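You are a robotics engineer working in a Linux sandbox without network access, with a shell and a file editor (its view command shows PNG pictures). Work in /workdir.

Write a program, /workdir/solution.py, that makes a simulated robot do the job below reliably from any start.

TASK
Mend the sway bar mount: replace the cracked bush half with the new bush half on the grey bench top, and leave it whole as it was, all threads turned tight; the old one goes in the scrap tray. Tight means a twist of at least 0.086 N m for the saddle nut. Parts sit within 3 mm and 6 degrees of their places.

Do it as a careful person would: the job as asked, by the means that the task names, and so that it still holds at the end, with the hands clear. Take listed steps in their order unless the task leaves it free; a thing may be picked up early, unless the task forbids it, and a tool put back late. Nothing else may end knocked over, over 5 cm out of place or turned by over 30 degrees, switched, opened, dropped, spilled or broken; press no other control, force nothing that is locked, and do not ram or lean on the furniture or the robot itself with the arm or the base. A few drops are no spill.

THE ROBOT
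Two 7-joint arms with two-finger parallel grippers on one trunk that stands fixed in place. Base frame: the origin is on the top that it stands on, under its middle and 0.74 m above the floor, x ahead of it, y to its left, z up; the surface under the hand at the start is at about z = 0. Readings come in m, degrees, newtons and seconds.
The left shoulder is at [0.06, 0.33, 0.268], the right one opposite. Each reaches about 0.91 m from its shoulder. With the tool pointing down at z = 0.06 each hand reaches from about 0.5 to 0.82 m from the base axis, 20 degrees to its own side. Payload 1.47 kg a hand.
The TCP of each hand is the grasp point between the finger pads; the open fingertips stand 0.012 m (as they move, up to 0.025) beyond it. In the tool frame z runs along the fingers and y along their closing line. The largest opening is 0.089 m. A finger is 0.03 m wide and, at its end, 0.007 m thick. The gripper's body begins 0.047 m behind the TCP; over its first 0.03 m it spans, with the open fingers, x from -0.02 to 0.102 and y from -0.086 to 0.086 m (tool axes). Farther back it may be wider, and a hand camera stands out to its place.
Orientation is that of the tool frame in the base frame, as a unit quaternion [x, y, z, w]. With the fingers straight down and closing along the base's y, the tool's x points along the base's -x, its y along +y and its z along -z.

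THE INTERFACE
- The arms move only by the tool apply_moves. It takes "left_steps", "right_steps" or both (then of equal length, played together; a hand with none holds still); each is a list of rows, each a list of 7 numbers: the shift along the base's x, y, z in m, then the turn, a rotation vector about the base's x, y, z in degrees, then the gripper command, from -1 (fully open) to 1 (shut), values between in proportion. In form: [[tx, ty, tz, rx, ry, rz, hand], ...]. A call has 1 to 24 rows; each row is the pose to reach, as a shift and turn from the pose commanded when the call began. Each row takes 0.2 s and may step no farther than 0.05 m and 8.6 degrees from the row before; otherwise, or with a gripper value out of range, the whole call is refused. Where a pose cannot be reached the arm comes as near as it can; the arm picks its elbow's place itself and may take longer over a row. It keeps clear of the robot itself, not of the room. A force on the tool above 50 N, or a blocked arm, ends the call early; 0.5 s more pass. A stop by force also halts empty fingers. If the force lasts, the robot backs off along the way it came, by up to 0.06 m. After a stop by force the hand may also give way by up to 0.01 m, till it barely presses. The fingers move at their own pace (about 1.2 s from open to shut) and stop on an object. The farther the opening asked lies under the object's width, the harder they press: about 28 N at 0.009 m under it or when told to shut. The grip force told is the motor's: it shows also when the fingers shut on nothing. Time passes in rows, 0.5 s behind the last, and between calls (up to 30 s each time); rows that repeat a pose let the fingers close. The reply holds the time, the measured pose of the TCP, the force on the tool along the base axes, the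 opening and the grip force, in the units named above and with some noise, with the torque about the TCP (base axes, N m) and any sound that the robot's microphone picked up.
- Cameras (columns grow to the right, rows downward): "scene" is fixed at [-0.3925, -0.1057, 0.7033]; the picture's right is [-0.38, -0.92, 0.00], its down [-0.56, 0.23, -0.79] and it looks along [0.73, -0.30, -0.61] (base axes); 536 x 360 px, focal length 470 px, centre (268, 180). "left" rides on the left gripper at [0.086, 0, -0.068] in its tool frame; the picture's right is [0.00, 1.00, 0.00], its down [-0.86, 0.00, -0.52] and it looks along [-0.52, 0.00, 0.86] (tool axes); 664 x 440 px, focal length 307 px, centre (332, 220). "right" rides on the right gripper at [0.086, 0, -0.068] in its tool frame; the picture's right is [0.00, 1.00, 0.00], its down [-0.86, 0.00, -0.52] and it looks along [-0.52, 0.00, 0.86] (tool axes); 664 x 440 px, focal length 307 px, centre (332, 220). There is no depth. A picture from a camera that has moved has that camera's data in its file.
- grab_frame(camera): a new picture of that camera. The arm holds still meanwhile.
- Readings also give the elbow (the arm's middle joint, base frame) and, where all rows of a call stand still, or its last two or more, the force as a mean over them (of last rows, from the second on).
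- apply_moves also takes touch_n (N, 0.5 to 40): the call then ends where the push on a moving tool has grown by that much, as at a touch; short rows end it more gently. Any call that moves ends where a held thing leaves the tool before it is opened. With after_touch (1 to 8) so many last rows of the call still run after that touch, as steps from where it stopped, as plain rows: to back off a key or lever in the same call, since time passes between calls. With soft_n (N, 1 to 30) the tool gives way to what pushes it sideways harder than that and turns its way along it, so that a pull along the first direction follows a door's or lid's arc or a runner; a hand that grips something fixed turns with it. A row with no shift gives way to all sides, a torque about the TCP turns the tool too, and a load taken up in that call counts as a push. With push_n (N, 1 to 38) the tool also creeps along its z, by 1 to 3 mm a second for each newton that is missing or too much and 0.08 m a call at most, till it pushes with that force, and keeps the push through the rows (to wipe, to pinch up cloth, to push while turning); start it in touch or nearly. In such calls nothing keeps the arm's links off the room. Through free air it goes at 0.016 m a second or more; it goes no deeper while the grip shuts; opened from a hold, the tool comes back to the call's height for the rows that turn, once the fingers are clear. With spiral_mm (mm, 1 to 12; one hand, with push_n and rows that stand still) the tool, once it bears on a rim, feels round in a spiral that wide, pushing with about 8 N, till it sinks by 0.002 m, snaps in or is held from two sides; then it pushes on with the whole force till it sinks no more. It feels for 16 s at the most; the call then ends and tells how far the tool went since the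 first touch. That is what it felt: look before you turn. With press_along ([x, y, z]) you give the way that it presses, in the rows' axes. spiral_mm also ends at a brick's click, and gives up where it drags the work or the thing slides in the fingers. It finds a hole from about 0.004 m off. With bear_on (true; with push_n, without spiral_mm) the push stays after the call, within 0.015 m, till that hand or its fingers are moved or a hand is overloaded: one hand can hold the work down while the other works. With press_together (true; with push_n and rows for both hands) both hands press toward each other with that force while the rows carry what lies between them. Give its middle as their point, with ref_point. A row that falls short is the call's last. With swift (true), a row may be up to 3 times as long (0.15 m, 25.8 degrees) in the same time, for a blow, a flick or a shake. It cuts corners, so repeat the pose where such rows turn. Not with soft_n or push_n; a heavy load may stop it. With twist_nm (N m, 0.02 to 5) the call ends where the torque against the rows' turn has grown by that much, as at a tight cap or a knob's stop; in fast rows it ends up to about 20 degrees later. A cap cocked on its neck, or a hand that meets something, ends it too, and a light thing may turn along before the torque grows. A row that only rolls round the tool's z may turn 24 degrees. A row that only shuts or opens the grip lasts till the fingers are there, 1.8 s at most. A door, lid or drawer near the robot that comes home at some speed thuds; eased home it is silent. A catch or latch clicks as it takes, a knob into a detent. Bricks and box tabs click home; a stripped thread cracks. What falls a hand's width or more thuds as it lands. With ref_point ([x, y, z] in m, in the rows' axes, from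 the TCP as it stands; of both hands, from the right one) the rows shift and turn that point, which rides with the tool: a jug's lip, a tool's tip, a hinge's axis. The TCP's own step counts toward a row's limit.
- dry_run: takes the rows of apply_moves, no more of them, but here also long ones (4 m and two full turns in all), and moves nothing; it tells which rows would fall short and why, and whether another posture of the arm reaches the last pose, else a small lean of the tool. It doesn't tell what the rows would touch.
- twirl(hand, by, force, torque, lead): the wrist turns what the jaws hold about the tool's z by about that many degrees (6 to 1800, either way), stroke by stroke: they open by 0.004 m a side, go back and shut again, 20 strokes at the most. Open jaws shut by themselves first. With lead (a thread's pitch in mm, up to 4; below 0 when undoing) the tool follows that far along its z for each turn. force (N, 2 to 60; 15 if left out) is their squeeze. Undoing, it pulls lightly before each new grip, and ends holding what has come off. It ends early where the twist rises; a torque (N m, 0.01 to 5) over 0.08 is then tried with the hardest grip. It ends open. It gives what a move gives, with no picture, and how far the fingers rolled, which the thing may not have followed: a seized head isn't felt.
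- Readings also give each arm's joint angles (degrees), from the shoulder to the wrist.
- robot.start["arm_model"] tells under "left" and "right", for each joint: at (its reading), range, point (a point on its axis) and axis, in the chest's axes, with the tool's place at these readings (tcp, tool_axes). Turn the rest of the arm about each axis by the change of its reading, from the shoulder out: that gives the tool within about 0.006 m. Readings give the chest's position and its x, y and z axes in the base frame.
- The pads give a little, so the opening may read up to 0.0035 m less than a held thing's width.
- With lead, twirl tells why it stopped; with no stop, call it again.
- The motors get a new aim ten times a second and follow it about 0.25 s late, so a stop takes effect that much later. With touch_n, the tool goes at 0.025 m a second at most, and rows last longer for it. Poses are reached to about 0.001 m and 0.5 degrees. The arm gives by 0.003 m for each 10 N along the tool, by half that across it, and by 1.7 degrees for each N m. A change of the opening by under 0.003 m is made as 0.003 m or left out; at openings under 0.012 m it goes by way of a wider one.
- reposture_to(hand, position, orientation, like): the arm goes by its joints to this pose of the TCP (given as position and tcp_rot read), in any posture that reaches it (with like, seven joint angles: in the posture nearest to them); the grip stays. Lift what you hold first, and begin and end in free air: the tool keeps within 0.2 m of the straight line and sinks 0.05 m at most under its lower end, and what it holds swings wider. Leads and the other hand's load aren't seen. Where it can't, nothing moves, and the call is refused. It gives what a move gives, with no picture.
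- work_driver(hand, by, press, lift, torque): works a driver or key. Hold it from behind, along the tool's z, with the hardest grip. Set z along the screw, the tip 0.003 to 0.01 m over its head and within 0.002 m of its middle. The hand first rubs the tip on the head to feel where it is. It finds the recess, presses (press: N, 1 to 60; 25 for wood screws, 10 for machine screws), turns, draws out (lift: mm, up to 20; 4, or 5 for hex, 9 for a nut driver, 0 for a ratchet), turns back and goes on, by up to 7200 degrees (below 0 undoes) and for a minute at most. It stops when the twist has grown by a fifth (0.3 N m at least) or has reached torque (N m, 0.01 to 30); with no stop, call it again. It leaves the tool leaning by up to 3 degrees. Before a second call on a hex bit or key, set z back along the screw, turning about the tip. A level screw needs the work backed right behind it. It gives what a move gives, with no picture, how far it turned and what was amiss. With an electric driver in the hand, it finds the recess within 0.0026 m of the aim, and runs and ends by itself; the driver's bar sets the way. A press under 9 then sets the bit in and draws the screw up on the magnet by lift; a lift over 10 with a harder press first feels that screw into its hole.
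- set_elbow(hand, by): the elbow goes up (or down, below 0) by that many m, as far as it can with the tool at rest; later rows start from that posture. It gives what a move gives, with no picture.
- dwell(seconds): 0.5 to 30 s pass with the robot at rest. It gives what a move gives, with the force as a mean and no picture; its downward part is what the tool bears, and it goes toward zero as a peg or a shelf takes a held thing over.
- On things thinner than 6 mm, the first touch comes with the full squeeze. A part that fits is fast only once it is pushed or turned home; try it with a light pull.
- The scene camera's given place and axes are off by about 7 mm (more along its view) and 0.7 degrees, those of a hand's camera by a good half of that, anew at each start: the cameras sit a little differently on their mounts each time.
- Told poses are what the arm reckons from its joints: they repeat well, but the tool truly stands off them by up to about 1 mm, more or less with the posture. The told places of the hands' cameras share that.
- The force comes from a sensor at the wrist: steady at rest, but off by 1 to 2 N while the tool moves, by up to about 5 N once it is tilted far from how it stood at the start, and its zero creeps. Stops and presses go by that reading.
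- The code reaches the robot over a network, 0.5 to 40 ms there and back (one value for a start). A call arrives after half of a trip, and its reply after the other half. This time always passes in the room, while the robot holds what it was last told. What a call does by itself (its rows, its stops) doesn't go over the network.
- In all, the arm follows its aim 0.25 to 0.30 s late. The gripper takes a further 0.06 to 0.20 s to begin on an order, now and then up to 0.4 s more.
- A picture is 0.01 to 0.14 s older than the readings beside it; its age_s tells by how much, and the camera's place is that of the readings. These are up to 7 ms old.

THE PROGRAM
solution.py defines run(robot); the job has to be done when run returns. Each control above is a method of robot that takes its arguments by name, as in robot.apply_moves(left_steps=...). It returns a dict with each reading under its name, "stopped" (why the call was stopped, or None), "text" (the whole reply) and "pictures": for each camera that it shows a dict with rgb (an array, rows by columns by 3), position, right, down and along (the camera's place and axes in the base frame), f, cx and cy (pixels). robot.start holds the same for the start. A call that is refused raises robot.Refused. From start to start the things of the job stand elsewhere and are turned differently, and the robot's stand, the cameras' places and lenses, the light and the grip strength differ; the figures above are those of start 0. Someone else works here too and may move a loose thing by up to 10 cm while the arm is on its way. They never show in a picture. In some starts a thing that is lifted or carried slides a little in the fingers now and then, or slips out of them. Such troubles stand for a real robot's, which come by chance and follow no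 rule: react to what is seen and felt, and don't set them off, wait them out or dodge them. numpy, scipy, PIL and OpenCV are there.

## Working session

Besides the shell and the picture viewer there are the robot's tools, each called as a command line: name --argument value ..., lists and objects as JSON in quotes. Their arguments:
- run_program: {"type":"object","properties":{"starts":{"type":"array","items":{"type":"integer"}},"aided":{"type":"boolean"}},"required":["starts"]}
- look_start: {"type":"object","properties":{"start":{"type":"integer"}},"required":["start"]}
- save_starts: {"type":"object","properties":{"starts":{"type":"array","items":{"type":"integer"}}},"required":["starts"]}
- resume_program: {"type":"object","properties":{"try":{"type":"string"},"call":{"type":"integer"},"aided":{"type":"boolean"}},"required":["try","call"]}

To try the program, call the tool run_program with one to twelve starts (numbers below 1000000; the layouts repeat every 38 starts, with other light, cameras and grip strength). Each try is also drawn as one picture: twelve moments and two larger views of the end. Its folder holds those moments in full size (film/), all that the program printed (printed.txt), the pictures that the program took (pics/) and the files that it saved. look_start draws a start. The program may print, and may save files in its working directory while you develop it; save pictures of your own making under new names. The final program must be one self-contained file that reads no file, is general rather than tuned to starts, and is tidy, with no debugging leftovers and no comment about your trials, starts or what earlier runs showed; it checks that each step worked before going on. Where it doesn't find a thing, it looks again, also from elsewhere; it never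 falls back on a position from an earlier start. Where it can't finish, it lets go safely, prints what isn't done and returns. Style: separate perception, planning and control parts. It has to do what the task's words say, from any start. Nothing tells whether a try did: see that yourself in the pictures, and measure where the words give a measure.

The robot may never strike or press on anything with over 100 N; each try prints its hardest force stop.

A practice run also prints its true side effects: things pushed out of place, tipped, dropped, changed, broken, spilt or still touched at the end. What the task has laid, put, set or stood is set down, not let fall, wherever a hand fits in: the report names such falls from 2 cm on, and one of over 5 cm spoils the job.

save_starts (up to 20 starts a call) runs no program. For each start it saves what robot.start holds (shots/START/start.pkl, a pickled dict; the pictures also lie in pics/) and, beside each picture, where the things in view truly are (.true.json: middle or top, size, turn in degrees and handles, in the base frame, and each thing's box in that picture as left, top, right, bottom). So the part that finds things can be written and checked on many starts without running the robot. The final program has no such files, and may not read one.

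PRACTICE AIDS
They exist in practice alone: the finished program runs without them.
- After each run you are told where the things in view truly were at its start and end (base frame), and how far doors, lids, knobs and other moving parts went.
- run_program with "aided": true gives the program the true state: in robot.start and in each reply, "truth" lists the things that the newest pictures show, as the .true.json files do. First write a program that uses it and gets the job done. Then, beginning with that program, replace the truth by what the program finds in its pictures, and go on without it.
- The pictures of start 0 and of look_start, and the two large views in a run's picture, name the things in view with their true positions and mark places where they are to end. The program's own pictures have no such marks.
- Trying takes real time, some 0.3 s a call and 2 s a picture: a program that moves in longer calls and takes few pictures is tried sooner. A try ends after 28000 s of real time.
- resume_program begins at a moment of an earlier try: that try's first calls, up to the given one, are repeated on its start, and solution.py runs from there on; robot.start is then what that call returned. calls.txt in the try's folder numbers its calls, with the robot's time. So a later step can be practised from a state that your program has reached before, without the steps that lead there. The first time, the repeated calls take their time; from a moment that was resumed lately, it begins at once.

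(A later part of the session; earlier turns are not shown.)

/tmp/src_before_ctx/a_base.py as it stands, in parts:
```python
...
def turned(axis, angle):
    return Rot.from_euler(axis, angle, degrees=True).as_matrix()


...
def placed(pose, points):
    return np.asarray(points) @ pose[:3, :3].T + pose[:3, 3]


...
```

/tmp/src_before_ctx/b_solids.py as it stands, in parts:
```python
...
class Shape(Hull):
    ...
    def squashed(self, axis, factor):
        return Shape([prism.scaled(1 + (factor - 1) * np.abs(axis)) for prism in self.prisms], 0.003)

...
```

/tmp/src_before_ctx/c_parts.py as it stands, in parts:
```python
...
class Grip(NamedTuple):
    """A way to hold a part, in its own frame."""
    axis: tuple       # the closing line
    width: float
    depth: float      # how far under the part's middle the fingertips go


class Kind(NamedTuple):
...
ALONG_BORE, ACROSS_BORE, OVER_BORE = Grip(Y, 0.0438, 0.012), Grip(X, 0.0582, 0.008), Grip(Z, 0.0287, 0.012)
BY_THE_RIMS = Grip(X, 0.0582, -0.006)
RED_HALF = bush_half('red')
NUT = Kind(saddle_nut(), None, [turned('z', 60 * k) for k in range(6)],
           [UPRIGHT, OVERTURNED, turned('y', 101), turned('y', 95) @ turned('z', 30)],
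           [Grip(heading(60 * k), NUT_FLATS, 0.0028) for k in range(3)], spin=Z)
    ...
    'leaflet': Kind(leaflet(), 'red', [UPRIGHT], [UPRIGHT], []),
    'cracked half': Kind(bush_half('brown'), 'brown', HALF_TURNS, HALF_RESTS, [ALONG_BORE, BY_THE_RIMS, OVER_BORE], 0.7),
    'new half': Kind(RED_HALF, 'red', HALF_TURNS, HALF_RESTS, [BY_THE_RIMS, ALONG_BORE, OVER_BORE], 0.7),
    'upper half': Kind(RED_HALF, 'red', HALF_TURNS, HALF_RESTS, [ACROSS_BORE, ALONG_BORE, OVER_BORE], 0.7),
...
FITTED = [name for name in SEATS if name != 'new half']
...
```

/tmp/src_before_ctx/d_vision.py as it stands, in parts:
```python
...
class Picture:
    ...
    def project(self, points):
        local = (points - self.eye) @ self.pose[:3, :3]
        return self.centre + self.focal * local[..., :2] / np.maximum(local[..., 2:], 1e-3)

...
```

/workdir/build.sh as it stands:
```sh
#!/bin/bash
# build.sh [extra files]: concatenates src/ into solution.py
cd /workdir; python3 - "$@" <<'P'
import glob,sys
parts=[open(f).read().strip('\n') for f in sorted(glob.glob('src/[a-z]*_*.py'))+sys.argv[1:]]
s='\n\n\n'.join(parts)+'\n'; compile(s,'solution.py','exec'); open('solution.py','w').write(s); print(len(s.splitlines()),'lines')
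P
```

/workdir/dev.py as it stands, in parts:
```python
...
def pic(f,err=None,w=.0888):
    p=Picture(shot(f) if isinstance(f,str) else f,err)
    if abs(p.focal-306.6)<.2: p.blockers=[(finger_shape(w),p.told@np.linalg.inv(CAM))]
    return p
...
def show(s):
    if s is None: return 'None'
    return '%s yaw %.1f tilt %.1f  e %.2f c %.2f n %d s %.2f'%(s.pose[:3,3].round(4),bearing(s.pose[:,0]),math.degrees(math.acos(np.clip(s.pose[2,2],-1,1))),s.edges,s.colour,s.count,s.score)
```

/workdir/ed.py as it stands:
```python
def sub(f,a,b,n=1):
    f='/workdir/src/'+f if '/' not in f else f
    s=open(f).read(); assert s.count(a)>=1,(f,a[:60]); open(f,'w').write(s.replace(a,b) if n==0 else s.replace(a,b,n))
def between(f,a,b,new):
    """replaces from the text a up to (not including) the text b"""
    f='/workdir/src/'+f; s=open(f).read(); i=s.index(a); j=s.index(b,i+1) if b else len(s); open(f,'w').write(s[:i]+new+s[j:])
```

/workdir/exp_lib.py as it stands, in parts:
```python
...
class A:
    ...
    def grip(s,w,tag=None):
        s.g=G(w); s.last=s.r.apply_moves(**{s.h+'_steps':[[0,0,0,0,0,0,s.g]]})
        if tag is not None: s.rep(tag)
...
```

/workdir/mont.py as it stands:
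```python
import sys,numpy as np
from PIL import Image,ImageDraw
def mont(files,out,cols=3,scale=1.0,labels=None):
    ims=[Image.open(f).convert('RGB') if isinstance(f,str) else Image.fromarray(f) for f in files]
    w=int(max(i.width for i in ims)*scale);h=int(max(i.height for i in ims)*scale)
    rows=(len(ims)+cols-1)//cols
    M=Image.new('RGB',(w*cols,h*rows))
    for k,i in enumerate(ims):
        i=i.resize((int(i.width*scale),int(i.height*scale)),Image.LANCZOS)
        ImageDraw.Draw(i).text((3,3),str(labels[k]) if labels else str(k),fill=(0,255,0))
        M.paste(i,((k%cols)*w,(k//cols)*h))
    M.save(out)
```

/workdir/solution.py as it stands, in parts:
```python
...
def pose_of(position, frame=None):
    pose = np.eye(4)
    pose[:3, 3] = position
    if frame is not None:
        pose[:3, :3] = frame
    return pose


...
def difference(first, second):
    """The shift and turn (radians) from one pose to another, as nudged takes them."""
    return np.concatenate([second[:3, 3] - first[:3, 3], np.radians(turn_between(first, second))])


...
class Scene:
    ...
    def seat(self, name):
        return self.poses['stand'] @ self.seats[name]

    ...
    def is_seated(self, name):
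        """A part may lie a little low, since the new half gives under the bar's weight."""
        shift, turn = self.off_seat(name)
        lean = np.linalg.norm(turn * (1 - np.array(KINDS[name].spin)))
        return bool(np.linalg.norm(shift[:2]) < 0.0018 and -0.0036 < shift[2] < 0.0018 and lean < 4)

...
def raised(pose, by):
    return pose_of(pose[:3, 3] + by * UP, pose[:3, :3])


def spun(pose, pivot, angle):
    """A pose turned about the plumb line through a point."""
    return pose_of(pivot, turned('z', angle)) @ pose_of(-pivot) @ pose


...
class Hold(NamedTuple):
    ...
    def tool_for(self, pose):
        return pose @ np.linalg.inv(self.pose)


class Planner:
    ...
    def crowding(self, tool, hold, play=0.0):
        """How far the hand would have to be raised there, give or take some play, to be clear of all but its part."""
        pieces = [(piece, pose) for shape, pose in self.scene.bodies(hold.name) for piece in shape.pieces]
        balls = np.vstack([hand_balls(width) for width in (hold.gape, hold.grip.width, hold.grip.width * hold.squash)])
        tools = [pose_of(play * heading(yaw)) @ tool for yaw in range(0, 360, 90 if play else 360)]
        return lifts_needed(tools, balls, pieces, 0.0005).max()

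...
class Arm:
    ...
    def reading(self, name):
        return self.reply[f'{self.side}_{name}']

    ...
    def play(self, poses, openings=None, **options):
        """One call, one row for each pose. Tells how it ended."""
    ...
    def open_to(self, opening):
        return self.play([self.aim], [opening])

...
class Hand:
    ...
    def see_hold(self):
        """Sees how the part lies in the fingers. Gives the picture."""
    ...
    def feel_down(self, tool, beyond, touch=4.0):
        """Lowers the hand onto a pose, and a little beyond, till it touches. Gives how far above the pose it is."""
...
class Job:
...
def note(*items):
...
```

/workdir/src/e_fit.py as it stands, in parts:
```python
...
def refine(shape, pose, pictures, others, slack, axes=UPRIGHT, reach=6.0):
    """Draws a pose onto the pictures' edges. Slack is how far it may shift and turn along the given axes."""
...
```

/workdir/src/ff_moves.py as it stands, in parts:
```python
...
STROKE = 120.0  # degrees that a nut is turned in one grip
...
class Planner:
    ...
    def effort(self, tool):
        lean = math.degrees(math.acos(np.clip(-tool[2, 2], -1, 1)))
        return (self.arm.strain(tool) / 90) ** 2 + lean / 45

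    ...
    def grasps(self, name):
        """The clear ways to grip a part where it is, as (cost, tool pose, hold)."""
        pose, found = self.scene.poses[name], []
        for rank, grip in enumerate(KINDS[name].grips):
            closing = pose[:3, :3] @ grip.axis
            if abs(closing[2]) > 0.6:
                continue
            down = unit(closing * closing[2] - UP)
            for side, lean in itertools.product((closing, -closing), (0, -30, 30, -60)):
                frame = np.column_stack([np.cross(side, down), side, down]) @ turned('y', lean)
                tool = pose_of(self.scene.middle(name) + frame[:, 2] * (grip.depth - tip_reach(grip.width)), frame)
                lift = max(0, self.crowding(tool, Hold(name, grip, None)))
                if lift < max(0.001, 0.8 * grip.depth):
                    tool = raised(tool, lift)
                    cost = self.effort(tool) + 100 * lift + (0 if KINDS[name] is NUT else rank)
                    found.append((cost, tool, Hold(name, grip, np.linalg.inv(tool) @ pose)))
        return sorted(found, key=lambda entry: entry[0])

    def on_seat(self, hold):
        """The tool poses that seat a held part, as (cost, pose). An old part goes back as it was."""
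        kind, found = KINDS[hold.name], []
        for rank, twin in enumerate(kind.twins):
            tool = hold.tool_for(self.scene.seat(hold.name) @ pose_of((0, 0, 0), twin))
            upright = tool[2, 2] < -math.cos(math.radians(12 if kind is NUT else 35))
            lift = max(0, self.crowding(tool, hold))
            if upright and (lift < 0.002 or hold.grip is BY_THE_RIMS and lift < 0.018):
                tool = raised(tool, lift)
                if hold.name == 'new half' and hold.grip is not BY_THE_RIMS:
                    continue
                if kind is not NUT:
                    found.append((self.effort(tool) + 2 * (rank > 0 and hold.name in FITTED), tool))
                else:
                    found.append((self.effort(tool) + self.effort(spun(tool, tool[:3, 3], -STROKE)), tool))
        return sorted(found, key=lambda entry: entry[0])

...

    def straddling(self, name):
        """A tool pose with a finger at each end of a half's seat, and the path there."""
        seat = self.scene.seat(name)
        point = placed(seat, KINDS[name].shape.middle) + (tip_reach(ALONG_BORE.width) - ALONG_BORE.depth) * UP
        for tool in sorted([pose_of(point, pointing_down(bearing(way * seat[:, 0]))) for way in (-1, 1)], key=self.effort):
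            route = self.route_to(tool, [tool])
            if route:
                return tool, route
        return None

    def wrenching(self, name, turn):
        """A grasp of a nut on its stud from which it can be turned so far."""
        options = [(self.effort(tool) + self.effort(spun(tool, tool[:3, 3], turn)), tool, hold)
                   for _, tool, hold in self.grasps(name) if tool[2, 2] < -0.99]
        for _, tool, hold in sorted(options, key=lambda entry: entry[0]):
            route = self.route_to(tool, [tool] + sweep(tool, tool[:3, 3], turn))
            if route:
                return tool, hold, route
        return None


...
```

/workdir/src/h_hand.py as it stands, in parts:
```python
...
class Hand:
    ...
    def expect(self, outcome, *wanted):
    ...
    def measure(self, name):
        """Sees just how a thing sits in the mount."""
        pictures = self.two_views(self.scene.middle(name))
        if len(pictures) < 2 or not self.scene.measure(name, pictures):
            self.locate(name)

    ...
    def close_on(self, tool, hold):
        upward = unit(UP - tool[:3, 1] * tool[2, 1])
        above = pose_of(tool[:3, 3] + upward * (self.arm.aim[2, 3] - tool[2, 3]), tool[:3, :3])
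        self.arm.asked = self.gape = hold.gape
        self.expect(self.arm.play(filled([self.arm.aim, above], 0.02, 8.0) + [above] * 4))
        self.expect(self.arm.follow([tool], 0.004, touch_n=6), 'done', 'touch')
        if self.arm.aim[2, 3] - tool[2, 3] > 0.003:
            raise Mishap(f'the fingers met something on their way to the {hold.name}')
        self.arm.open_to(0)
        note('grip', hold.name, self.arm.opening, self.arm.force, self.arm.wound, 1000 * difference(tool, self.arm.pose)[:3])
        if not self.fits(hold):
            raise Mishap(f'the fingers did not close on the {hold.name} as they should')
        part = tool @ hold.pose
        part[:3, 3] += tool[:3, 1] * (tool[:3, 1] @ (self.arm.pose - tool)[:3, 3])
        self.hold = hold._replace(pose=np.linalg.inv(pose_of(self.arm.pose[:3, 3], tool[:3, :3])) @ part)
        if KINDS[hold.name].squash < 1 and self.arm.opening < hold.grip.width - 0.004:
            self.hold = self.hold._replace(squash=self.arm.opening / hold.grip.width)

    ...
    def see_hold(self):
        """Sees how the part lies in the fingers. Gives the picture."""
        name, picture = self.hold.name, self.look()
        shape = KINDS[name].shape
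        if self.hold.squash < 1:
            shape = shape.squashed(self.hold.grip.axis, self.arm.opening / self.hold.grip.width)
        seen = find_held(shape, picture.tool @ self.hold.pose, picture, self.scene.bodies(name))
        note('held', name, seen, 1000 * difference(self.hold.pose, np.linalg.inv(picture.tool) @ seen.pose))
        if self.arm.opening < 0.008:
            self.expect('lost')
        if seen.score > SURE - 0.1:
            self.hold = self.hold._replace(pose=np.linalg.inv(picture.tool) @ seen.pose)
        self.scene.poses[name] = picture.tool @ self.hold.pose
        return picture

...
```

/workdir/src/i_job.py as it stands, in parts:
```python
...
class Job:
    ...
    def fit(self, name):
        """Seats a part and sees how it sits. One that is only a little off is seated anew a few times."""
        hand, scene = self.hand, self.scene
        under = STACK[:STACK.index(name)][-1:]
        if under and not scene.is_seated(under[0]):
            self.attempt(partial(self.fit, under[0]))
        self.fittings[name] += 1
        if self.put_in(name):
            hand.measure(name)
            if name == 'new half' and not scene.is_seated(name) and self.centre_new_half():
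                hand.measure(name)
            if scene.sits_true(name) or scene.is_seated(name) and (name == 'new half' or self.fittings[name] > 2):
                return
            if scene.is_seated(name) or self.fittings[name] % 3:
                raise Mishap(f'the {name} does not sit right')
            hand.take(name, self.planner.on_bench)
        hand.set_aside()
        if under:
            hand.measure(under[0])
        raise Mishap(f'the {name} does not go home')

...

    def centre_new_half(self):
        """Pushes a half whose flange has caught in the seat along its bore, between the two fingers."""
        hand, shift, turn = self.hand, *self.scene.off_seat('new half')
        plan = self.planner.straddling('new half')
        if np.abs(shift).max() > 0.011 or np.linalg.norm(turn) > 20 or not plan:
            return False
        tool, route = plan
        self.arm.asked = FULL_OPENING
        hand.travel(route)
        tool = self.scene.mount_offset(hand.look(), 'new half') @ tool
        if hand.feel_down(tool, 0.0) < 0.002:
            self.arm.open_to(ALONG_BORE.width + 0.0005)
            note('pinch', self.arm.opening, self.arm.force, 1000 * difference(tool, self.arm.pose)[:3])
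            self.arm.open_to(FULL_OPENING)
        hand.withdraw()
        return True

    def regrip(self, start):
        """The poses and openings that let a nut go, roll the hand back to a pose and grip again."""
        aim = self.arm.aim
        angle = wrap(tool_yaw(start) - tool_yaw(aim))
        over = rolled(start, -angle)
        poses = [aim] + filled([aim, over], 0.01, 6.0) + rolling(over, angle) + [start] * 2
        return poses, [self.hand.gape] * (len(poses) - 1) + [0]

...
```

View /workdir/runs/028_start0/film.png

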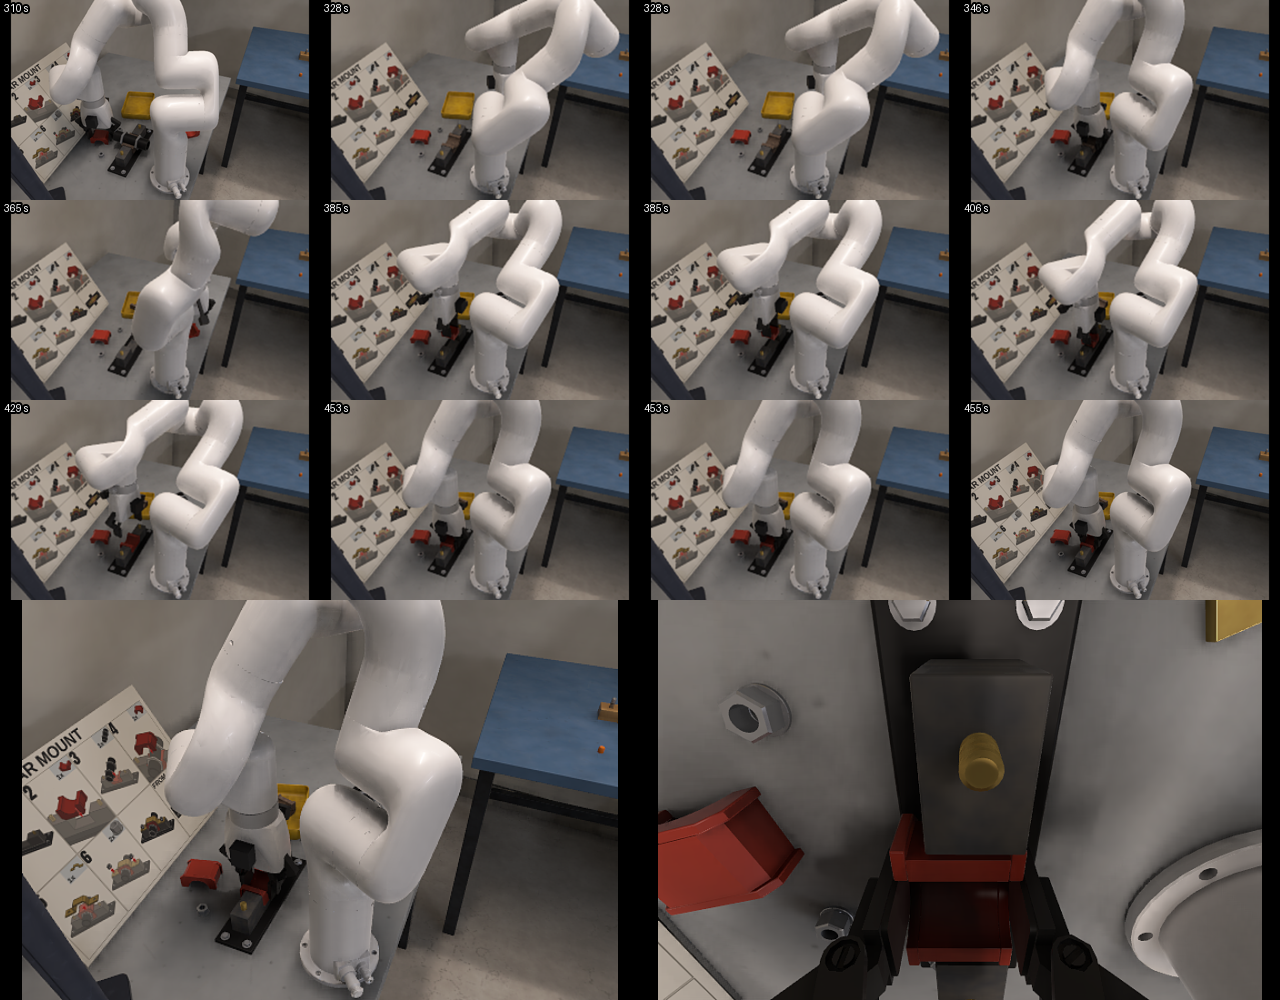

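```bash
cd /workdir && python3 - <<'E'
import builtins; builtins.note=lambda *a:None
from dev import *
st=pickle.load(open('runs/x20/state9.pkl','rb'))
ims=[]
for f in ['249','252','255','273']:
    p=pic(f'runs/028_start0/pics/{f}_right.png',st['err'])
    c=p.project(placed(st['poses']['stand'],[0,0,.04])); x,y=c.astype(int)
    im=(255*(p.rgb/255)**(1/1.6)).astype('u1')[max(y-75,0):y+75,max(x-100,0):x+100]
    ims.append(cv2.resize(im,(800,600),interpolation=cv2.INTER_CUBIC))
cv2.imwrite('/tmp/o.png',np.vstack([np.hstack(ims[:2]),np.hstack(ims[2:])])[...,::-1])
E
```

```text
(no output)
```

View /tmp/o.png

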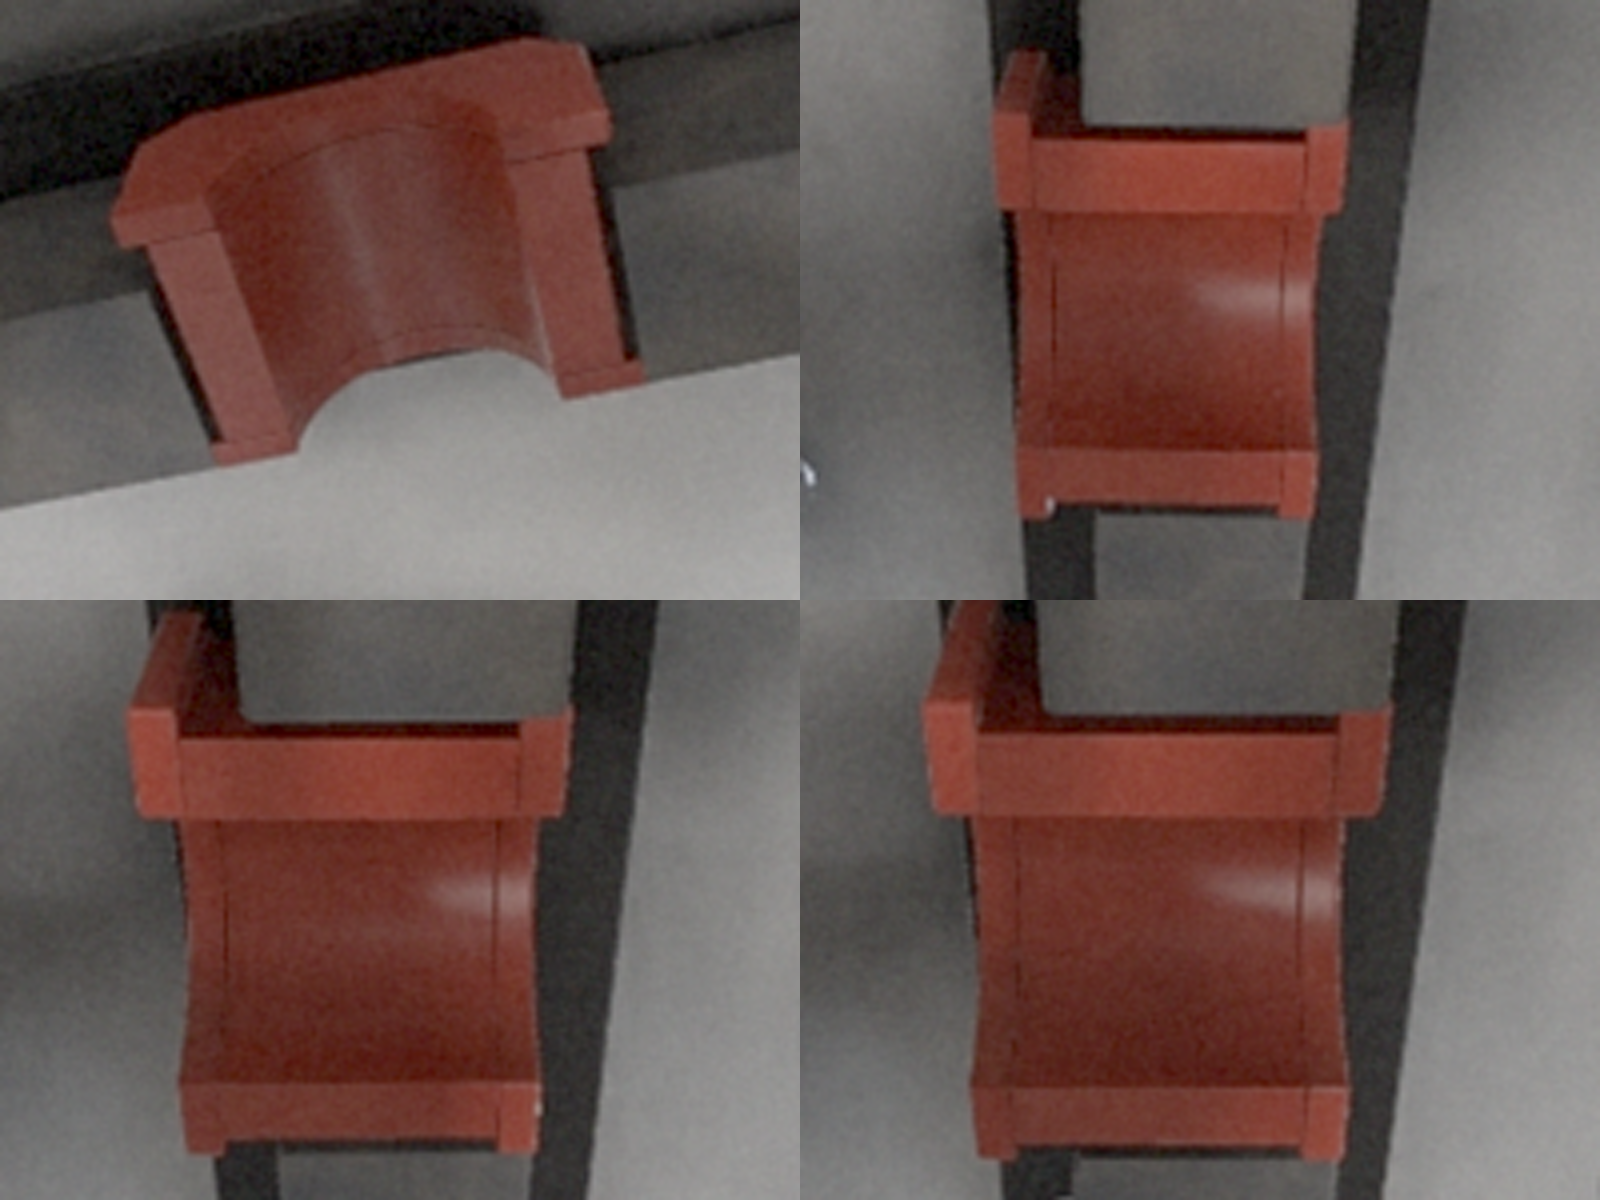

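```bash
cd /workdir
python3 resume.py x20 9 10 && cat >> solution.py <<'E'

def _s(self, seat):
    arm, hand = self.arm, self.hand
    tool = hand.hold.tool_for(seat)
    hand.feel_down(raised(tool, .028), 0)
    for w in (.046, .050, .0535, .0567, 0, .0555):
        arm.open_to(w); arm.play([arm.aim] * 3)
        note('ease', w, arm.opening, arm.reading('finger_force'), arm.force)
        hand.see_hold()
    lowest = raised(tool, self.planner.crowding(tool, hand.hold))
    note('lowest', 1000 * (lowest - tool)[2, 3])
    off = pose_of(seat[:3, 1] * .0025)
    for z in (.028, .026, .024, .022, .02, .018):
        arm.play([off @ raised(tool, z)] * 4); note('z', z, arm.force, arm.opening)
    hand.see_hold()
    for y in (.0015, .0005, -.0005, -.0015, 0):
        arm.play([pose_of(seat[:3, 1] * y) @ raised(tool, .018)] * 4); note('y', y, arm.force, arm.opening)
    hand.see_hold()
    hand.feel_down(lowest, 0.0)
    hand.see_hold()
    return True
Job.sink_in = _s
Job.centre_new_half = lambda self: False
Job.attempt = lambda self, step: step()
E
```

```text
2007 lines
x20 call 168
```

resume_program --try "020_start0" --call 168

```text
start 0: the program crashed; ended at 400 s after 33 calls; force stops 0; side effects: none; picture: runs/029_start0/film.png
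truly, at the start (base frame, m): bush half middle [0.204, -0.476, 0.014], turned 85.0 degrees; bar stub middle [0.212, -0.255, 0.048], turned -45.0 degrees; bush half middle [0.212, -0.255, 0.063], turned -45.0 degrees; saddle clamp middle [0.212, -0.255, 0.066], turned -45.0 degrees; saddle nut middle [0.165, -0.208, 0.061], turned -45.0 degrees; saddle nut middle [0.259, -0.301, 0.061], turned -45.0 degrees; cracked bush half middle [0.212, -0.255, 0.034], turned -45.0 degrees; tray top [0.422, -0.352, 0.004], turned 152.0 degrees; leaflet middle [0.404, -0.029, 0.133], turned -42.0 degrees; scrap tray middle [0.422, -0.352, 0.015], turned 152.0 degrees
truly, at the end (base frame, m): 
Traceback (most recent call last):
  File "solution.py", line 1945, in run
    job.attempt(step)
    ~~~~~~~~~~~^^^^^^
  File "solution.py", line 2031, in <lambda>
    Job.attempt = lambda self, step: step()
                                     ~~~~^^
  File "solution.py", line 1782, in fit
    if self.put_in(name):
       ~~~~~~~~~~~^^^^^^
  File "solution.py", line 1804, in put_in
    if self.sink_in(seat) if hand.hold.grip is BY_THE_RIMS else self.lay_in(seat):
       ~~~~~~~~~~~~^^^^^^
  File "solution.py", line 2016, in _s
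    hand.see_hold()
    ~~~~~~~~~~~~~^^
  File "solution.py", line 1565, in see_hold
    shape = shape.squashed(self.hold.grip.axis, self.arm.opening / self.hold.grip.width)
  File "solution.py", line 243, in squashed
    return Shape([prism.scaled(1 + (factor - 1) * np.abs(axis)) for prism in self.prisms], 0.003)
  File "solution.py", line 220, in __init__
    super().__init__(np.vstack([prism.corners() for prism in prisms]))
    ~~~~~~~~~~~~~~~~^^^^^^^^^^^^^^^^^^^^^^^^^^^^^^^^^^^^^^^^^^^^^^^^^^
  File "solution.py", line 208, in __init__
    hull = ConvexHull(points)
  File "scipy/spatial/_qhull.pyx", line 2492, in scipy.spatial._qhull.ConvexHull.__init__
  File "scipy/spatial/_qhull.pyx", line 356, in scipy.spatial._qhull._Qhull.__init__
scipy.spatial._qhull.QhullError: QH6013 qhull input error: input is less than 3-dimensional since all points have the same x coordinate   -0

While executing:  | qhull i Qt
Options selected for Qhull 2020.2.r 2020/08/31:
  run-id 1191792594  incidence  Qtriangulate  _pre-merge  _zero-centrum
  _max-width 0.044  Error-roundoff 4e-17  _one-merge 2.8e-16
  _near-inside 1.4e-15  Visible-distance 8e-17  U-max-coplanar 8e-17
  Width-outside 1.6e-16  _wide-facet 4.8e-16  _maxoutside 3.2e-16
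```

```bash
cd /workdir && grep -v '^STEP\|^pic' runs/029_start0/log.txt | cut -c1-250; ls runs/029_start0/pics/*.png
```

```text
new half [ 0.2037 -0.4766  0.0285] y84.9 t0.0 e0.85 c1.00 n186 s0.90
new half [ 0.204  -0.477   0.0284] y84.9 t0.0 e0.88 c1.00 n185 s0.92
grip new half 0.0403 [0.1, 0.4, 2.9] -79.5445 [0.5, -0.2, 1.4]
held new half [ 0.213  -0.2548  0.1036] y-44.9 t0.5 e0.83 c0.90 n124 s0.86 [0.1, 0.0, -0.1, 1.3, 5.3, -1.1]
stand [ 0.2123 -0.2551  0.    ] y-44.9 t0.1 e0.61 c0.99 n390 s0.74
offset [-0.1862, -0.0368, 0.0299, 0.0332, -0.3715, 0.5597]
down done [0.2, 0.6, 0.3] [-0.1, 0.0, -0.3]
ease 0.046 0.0484 4.4 [-0.04, 0.02, 0.24]
held new half [ 0.2132 -0.2538  0.0767] y-44.9 t0.4 e0.81 c0.90 n138 s0.84 [0.9, 0.0, 0.2, 0.2, 5.4, -2.4]
ease 0.05 0.0484 4.9 [-0.04, 0.05, -0.36]
held new half [ 0.2132 -0.2539  0.0765] y-44.9 t0.5 e0.81 c0.90 n138 s0.84 [-0.1, -0.0, 0.2, -0.3, 2.6, 0.6]
ease 0.0535 0.0532 0.1 [-0.04, 0.05, 0.26]
held new half [ 0.2148 -0.2518  0.0643] y-44.7 t4.5 e0.57 c0.89 n166 s0.68 [2.7, -0.4, 12.1, 2.0, 70.5, -4.8]
ease 0.0567 0.0571 0.0 [-0.03, 0.04, 0.26]
held new half [ 0.2117 -0.2543  0.0579] y-45.7 t2.4 e0.69 c0.93 n180 s0.77 [-3.9, -0.4, 6.4, -24.9, -47.9, 19.0]
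ease 0 0.0 21.3 [-0.04, 0.03, 0.25]
runs/029_start0/pics/207_right.png
runs/029_start0/pics/211_right.png
runs/029_start0/pics/220_right.png
runs/029_start0/pics/225_right.png
runs/029_start0/pics/228_right.png
runs/029_start0/pics/231_right.png
runs/029_start0/pics/234_right.png
runs/029_start0/pics/238_right.png
```

```bash
cd /workdir && python3 - <<'E'
import builtins; builtins.note=lambda *a:None
from dev import *
st=pickle.load(open('runs/x20/state9.pkl','rb'))
ims=[]
for f in ['220','225','228','231','234','238']:
    p=pic(f'runs/029_start0/pics/{f}_right.png',st['err'])
    im=(255*(p.rgb/255)**(1/1.6)).astype('u1')[190:410,212:452]
    ims.append(cv2.resize(im,None,fx=2.2,fy=2.2,interpolation=cv2.INTER_CUBIC))
cv2.imwrite('/tmp/o.png',np.vstack([np.hstack(ims[:3]),np.hstack(ims[3:])])[...,::-1])
E
```

```text
(no output)
```

View /tmp/o.png

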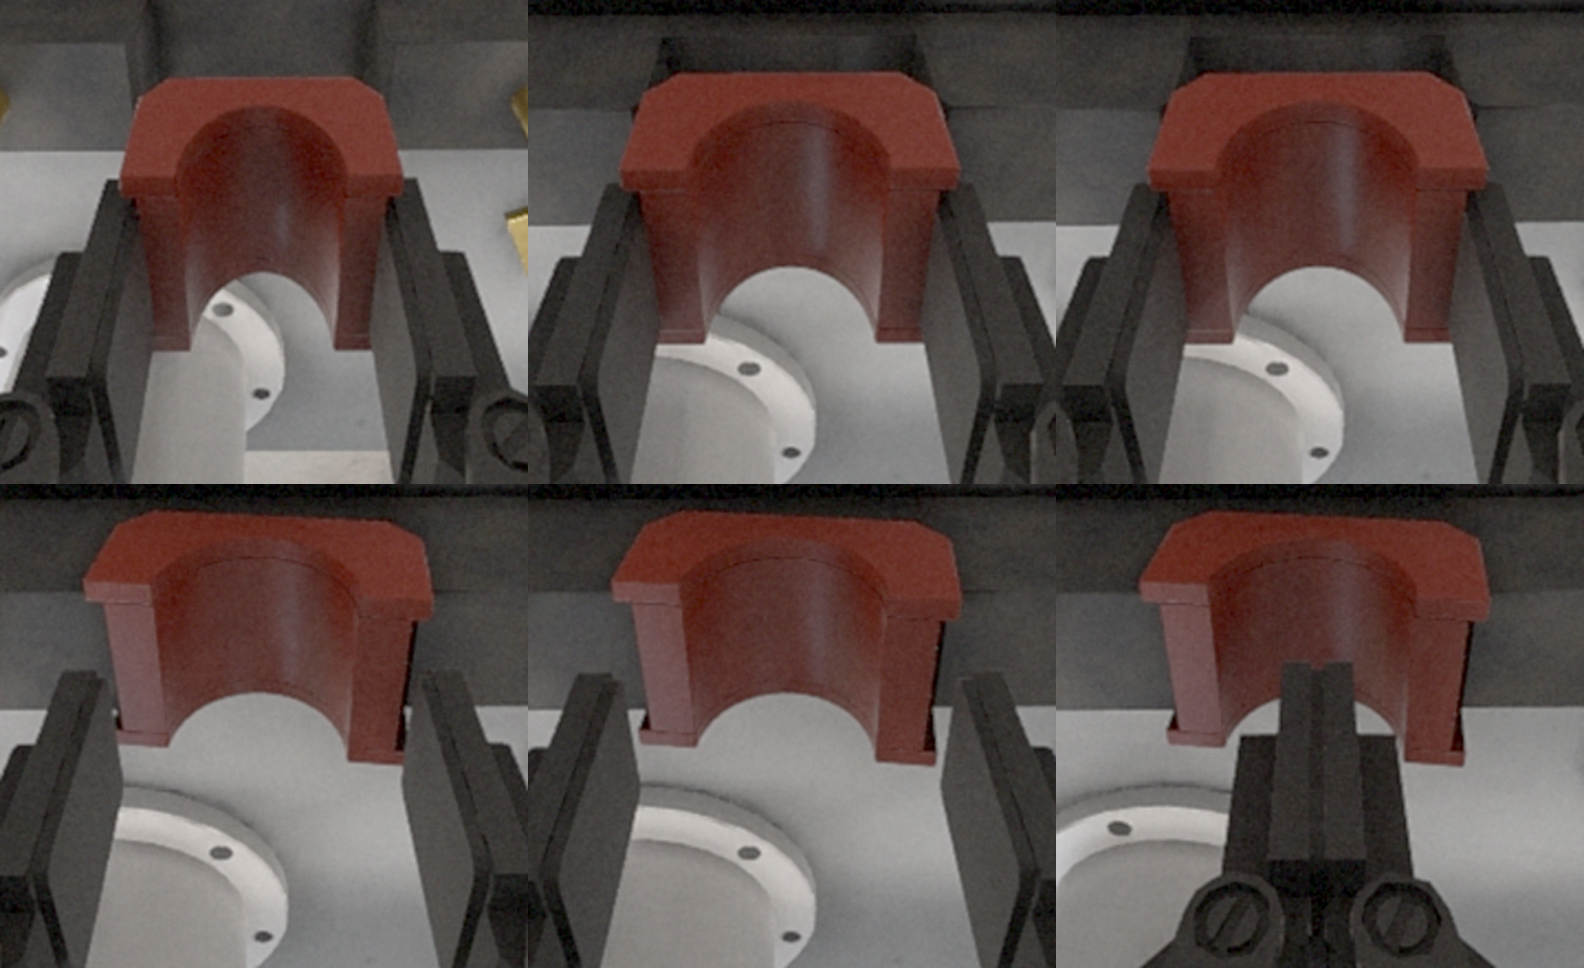

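```bash
cd /workdir
cat > /tmp/e2.py <<'E'
import sys; sys.path.insert(0,'/workdir')
from ed import *
sub('c_parts.py',"""    depth: float      # how far under the part's middle the fingertips go
""","""    depth: float      # how far under the part's middle the fingertips go
    shut: float = 0   # the opening to ask for
""")
sub('c_parts.py',"BY_THE_RIMS = Grip(X, 0.0582, -0.006)","BY_THE_RIMS = Grip(X, 0.0582, -0.006, 0.055)  # so light that the soft half keeps its shape")
sub('h_hand.py',"self.arm.open_to(0)\n        note('grip', hold.name, self.arm.opening,","self.arm.open_to(hold.grip.shut)\n        note('grip', hold.name, self.arm.opening, self.arm.reading('finger_force'),")
sub('h_hand.py',"""        if self.hold.squash < 1:
            shape""","""        if self.arm.opening < 0.008:
            self.expect('lost')
        if self.hold.squash < 1:
            shape""")
sub('h_hand.py',"""        if self.arm.opening < 0.008:
            self.expect('lost')
        if seen""","""        if seen""")
sub('h_hand.py',"self.arm.opening < hold.grip.width - 0.004:","self.arm.opening < hold.grip.width - 0.0015:")
sub('h_hand.py',"note('held', name, seen,","note('held', name, seen, self.arm.opening, self.arm.reading('finger_force'),")
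between('i_job.py','    def centre_new_half','    def regrip','')
sub('i_job.py',"""            if name == 'new half' and not scene.is_seated(name) and self.centre_new_half():
                hand.measure(name)
""","")
between('ff_moves.py','    def straddling','    def wrenching','')
E
python3 /tmp/e2.py; python3 resume.py x20 9 10 && cat >> solution.py <<'E'

def _s(self, seat):
    arm, hand = self.arm, self.hand
    tool = hand.hold.tool_for(seat)
    lowest = raised(tool, self.planner.crowding(tool, hand.hold))
    note('lowest', 1000 * (lowest - tool)[2, 3])
    off = pose_of(seat[:3, 1] * .0022)
    hand.feel_down(off @ raised(tool, .028), 0)
    hand.see_hold()
    for z in (.026, .024, .022, .02):
        arm.play([off @ raised(tool, z)] * 4); note('z', z, arm.force, arm.opening, arm.reading('finger_force'))
    hand.see_hold()
    for y in (.001, 0, -.001, 0):
        arm.play([pose_of(seat[:3, 1] * y) @ raised(tool, .02)] * 4); note('y', y, arm.force, arm.opening, arm.reading('finger_force'))
    hand.see_hold()
    hand.feel_down(lowest, 0.0)
    hand.see_hold()
    return True
Job.sink_in = _s
Job.attempt = lambda self, step: step()
E
```

```text
1979 lines
x20 call 168
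```

resume_program --try "020_start0" --call 168

```text
start 0: the program ran to its end; ended at 406 s after 39 calls; force stops 0; side effects: none; picture: runs/030_start0/film.png
truly, at the start (base frame, m): bush half middle [0.204, -0.476, 0.014], turned 85.0 degrees; bar stub middle [0.212, -0.255, 0.048], turned -45.0 degrees; bush half middle [0.212, -0.255, 0.063], turned -45.0 degrees; saddle clamp middle [0.212, -0.255, 0.066], turned -45.0 degrees; saddle nut middle [0.165, -0.208, 0.061], turned -45.0 degrees; saddle nut middle [0.259, -0.301, 0.061], turned -45.0 degrees; cracked bush half middle [0.212, -0.255, 0.034], turned -45.0 degrees; tray top [0.422, -0.352, 0.004], turned 152.0 degrees; leaflet middle [0.404, -0.029, 0.133], turned -42.0 degrees; scrap tray middle [0.422, -0.352, 0.015], turned 152.0 degrees
truly, at the end (base frame, m): 
The mount is mended.
```

```bash
cd /workdir && grep -v '^STEP\|^pic' runs/030_start0/log.txt | cut -c1-250; ls runs/030_start0/pics/*.png | xargs -n1 basename | tr '\n' ' '
```

```text
new half [ 0.2037 -0.4768  0.0285] y84.9 t0.0 e0.88 c1.00 n186 s0.92
new half [ 0.2041 -0.4771  0.0284] y84.9 t0.0 e0.89 c1.00 n185 s0.92
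grip new half 0.0552 1.6 [0.0, 0.23, 0.55] -79.5388 [0.044, 0.0671, 0.4374]
held new half [ 0.2126 -0.2551  0.1033] y-45.0 t0.3 e0.80 c0.95 n146 s0.85 0.0549 0.6 [-0.3, 0.0, -0.1, 2.9, 5.6, -4.3]
stand [ 0.2122 -0.2552  0.    ] y-44.9 t0.1 e0.63 c0.99 n391 s0.75
offset [-0.2998, -0.213, 0.0462, 0.3148, -0.1736, -0.48]
lowest 10.1872
down done [0.1165, 0.2228, -0.3355] [0.0, -0.2, -0.5]
held new half [ 0.2141 -0.2532  0.0763] y-44.9 t0.5 e0.82 c0.93 n146 s0.86 0.0549 0.8 [0.1, 0.0, -0.1, 1.1, 3.2, 0.7]
z 0.026 [0.08, 0.03, -0.39] 0.0549 1.1
z 0.024 [0.11, 0.0, -0.51] 0.0549 1.6
z 0.022 [0.05, 0.12, -0.55] 0.0549 0.8
!! lost stopped in row 4 (right hand): the held thing left the tool; the commanded pose is now the measured one []
z 0.02 [0.46, 0.23, -0.01] 0.0552 1.2
held new half [ 0.2147 -0.253   0.0692] y-44.8 t0.3 e0.83 c0.93 n146 s0.86 0.0552 1.2 [0.1, 0.0, -0.1, 3.2, -3.7, -1.8]
y 0.001 [0.9, 0.1, 0.1] 0.0549 0.3
y 0 [0.3, 0.18, -0.35] 0.0552 1.0
y -0.001 [0.17, 0.16, -0.49] 0.0552 1.2
y 0 [0.08, 0.05, -0.43] 0.0552 1.1
held new half [ 0.2131 -0.2544  0.0684] y-44.9 t0.5 e0.85 c0.93 n148 s0.88 0.0552 1.1 [1.0, 0.0, -0.0, 1.0, -12.8, 1.9]
down done [0.2698, -0.1193, -0.0239] [0.2, 0.1, -0.5]
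held new half [ 0.213  -0.2542  0.0589] y-44.8 t1.2 e0.78 c0.95 n148 s0.84 0.0552 1.5 [-0.0, -0.0, -0.0, 2.4, -10.8, -1.4]
measured new half [ 0.2119 -0.2551  0.0496] y-45.2 t1.5 e0.79 c0.99 n330 s0.86 [-0.1, -0.2, 0.9] [1.3, -0.9, -0.3]
207_right.png 211_right.png 220_right.png 223_right.png 228_right.png 233_right.png 235_right.png 241_right.png 244_right.png 
```

```bash
cd /workdir && python3 - <<'E'
import builtins; builtins.note=lambda *a:None
from dev import *
st=pickle.load(open('runs/x20/state9.pkl','rb'))
ims=[]
for f in ['223','228','235']:
    p=pic(f'runs/030_start0/pics/{f}_right.png',st['err'],.055)
    im=(255*(p.rgb/255)**(1/1.8)).astype('u1')[200:380,232:432]
    ims.append(cv2.resize(im,None,fx=2.6,fy=2.6,interpolation=cv2.INTER_CUBIC))
p=pic('runs/030_start0/pics/220_right.png',st['err'],.055)
g=pose_of([0.2126,-0.2551,0.1033],turned('z',-45))
for k in (.92,.93,.94,.95,.96,.97,.98,1):
    s=refine(RED_HALF.squashed(X,k),g,[p],[],np.array([.002,.002,1e-4,.01,.01,.02]),reach=4.); print(k,show(s))
for f in ['241','244','244']:
    p=pic(f'runs/030_start0/pics/{f}_right.png',st['err'])
    c=p.project(placed(st['poses']['stand'],[0,0,.04])); x,y=c.astype(int)
    im=(255*(p.rgb/255)**(1/1.8)).astype('u1')[max(y-90,0):y+90,max(x-100,0):x+100]
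    ims.append(cv2.resize(im,None,fx=2.6,fy=2.6,interpolation=cv2.INTER_CUBIC))
cv2.imwrite('/tmp/o.png',np.vstack([np.hstack(ims[:3]),np.hstack(ims[3:])])[...,::-1])
E
```

```text
0.92 [ 0.2128 -0.2551  0.1033] yaw -45.0 tilt 0.2  e 0.68 c 0.94 n 159 s 0.76
0.93 [ 0.2127 -0.2549  0.1033] yaw -44.9 tilt 0.2  e 0.74 c 0.94 n 159 s 0.81
0.94 [ 0.2126 -0.255   0.1033] yaw -45.0 tilt 0.3  e 0.78 c 0.95 n 158 s 0.84
0.95 [ 0.2126 -0.2552  0.1033] yaw -45.1 tilt 0.3  e 0.80 c 0.94 n 148 s 0.85
0.96 [ 0.2125 -0.2552  0.1033] yaw -45.0 tilt 0.3  e 0.78 c 0.95 n 148 s 0.84
0.97 [ 0.2124 -0.2553  0.1033] yaw -45.0 tilt 0.3  e 0.73 c 0.94 n 148 s 0.80
0.98 [ 0.2121 -0.2549  0.1033] yaw -44.6 tilt 0.2  e 0.64 c 0.94 n 147 s 0.74
1 [ 0.2122 -0.2551  0.1033] yaw -45.0 tilt 0.2  e 0.53 c 0.94 n 146 s 0.66
```

View /tmp/o.png

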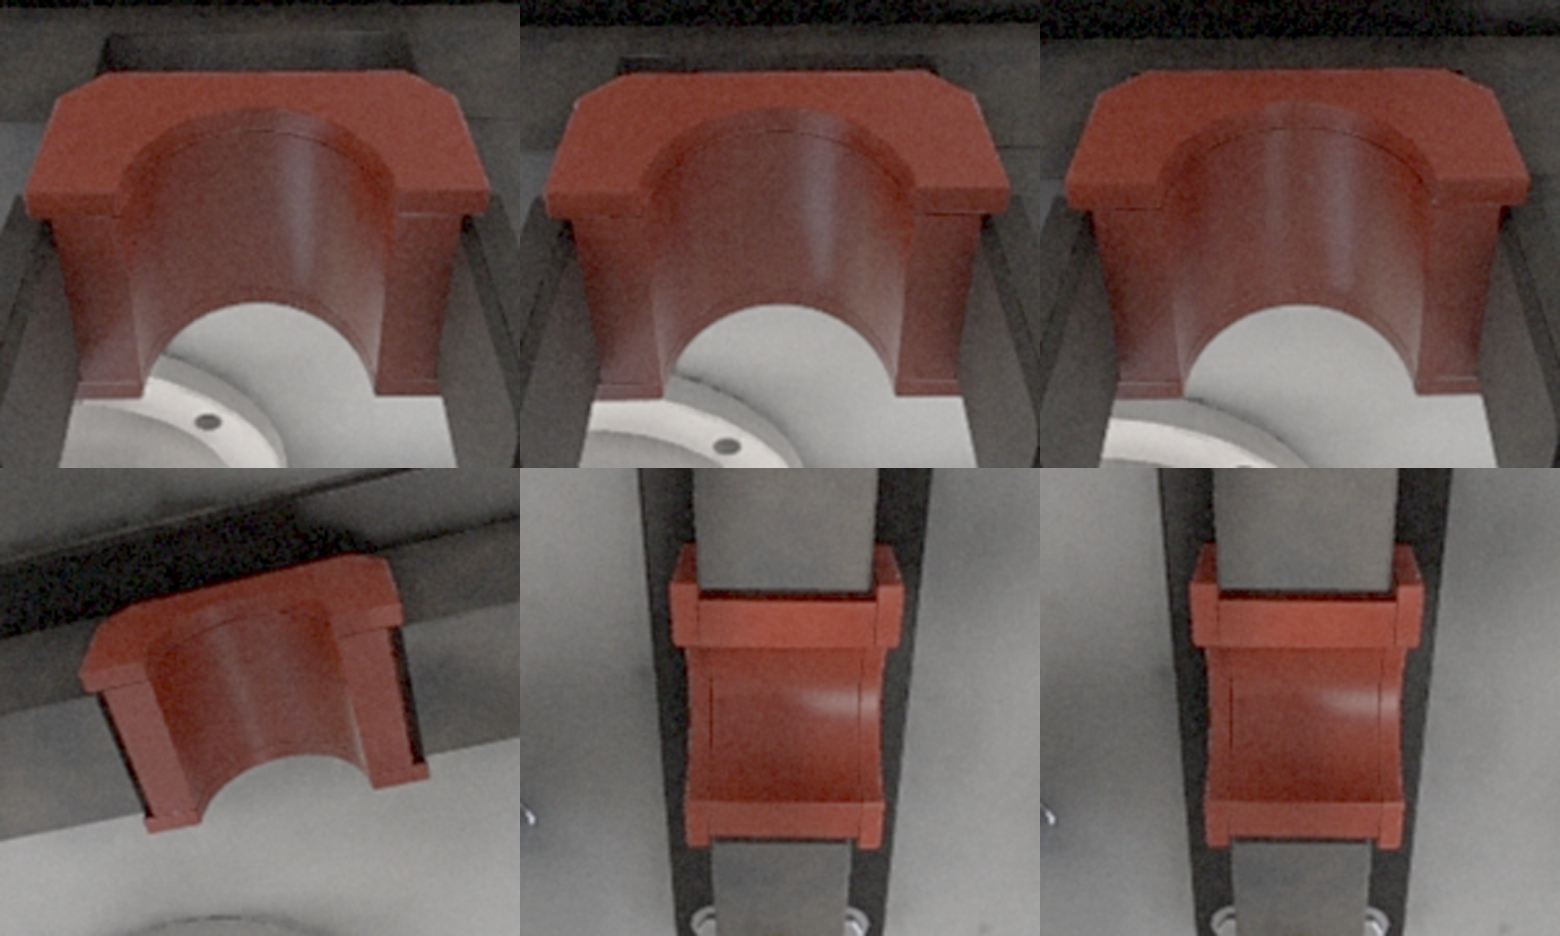

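```bash
cd /workdir
cat > /tmp/e3.py <<'E'
import sys; sys.path.insert(0,'/workdir')
from ed import *
sub('c_parts.py',"BY_THE_RIMS = Grip(X, 0.0582, -0.006, 0.055)  # so light that the soft half keeps its shape","LIGHTLY = ALONG_BORE._replace(shut=0.0415)  # the soft half keeps its shape")
sub('c_parts.py',"[ALONG_BORE, BY_THE_RIMS, OVER_BORE]","[ALONG_BORE, ACROSS_BORE, OVER_BORE]")
sub('c_parts.py',"[BY_THE_RIMS, ALONG_BORE, OVER_BORE]","[LIGHTLY, ACROSS_BORE, OVER_BORE]")
between('ff_moves.py',"            lift = max(0, self.crowding(tool, hold))\n            if upright","        return sorted(found","""            if upright and self.crowding(tool, hold) < 0.002 and (hold.name != 'new half' or hold.grip is LIGHTLY):
                if kind is NUT:
                    found.append((self.effort(tool) + self.effort(spun(tool, tool[:3, 3], -STROKE)), tool))
                else:
                    found.append((self.effort(tool) + 2 * (rank > 0 and hold.name in FITTED), tool))
""")
sub('i_job.py',"hand.hold.grip is BY_THE_RIMS","hand.hold.grip is LIGHTLY")
E
python3 /tmp/e3.py; python3 resume.py x20 9 10 && cat >> solution.py <<'E'

def _s(self, seat):
    arm, hand = self.arm, self.hand
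    tool = hand.hold.tool_for(seat)
    def st(w): note(w, 1000 * difference(tool, arm.pose)[:3] @ seat[:3, :3], arm.force, arm.opening, arm.reading('finger_force'))
    hand.feel_down(raised(tool, .027), 0)
    hand.see_hold()
    for z, y in zip(np.arange(.025, .016, -.001), itertools.cycle([.001, 0, -.001, 0])):
        arm.play([pose_of(seat[:3, 1] * y) @ raised(tool, z)] * 3); st('sway')
    hand.see_hold()
    for z in (.012, .008, .004, .001, 0):
        arm.play([raised(tool, z)] * 3); st('down')
    hand.see_hold()
    arm.open_to(.0455); st('cage')
    return True
Job.sink_in = _s
Job.attempt = lambda self, step: step()
E
```

```text
1975 lines
x20 call 168
```

resume_program --try "020_start0" --call 168

```text
start 0: the program ran to its end; ended at 406 s after 43 calls; force stops 0; side effects: none; picture: runs/031_start0/film.png
truly, at the start (base frame, m): bush half middle [0.204, -0.476, 0.014], turned 85.0 degrees; bar stub middle [0.212, -0.255, 0.048], turned -45.0 degrees; bush half middle [0.212, -0.255, 0.063], turned -45.0 degrees; saddle clamp middle [0.212, -0.255, 0.066], turned -45.0 degrees; saddle nut middle [0.165, -0.208, 0.061], turned -45.0 degrees; saddle nut middle [0.259, -0.301, 0.061], turned -45.0 degrees; cracked bush half middle [0.212, -0.255, 0.034], turned -45.0 degrees; tray top [0.422, -0.352, 0.004], turned 152.0 degrees; leaflet middle [0.404, -0.029, 0.133], turned -42.0 degrees; scrap tray middle [0.422, -0.352, 0.015], turned 152.0 degrees
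truly, at the end (base frame, m): 
The mount is mended.
```

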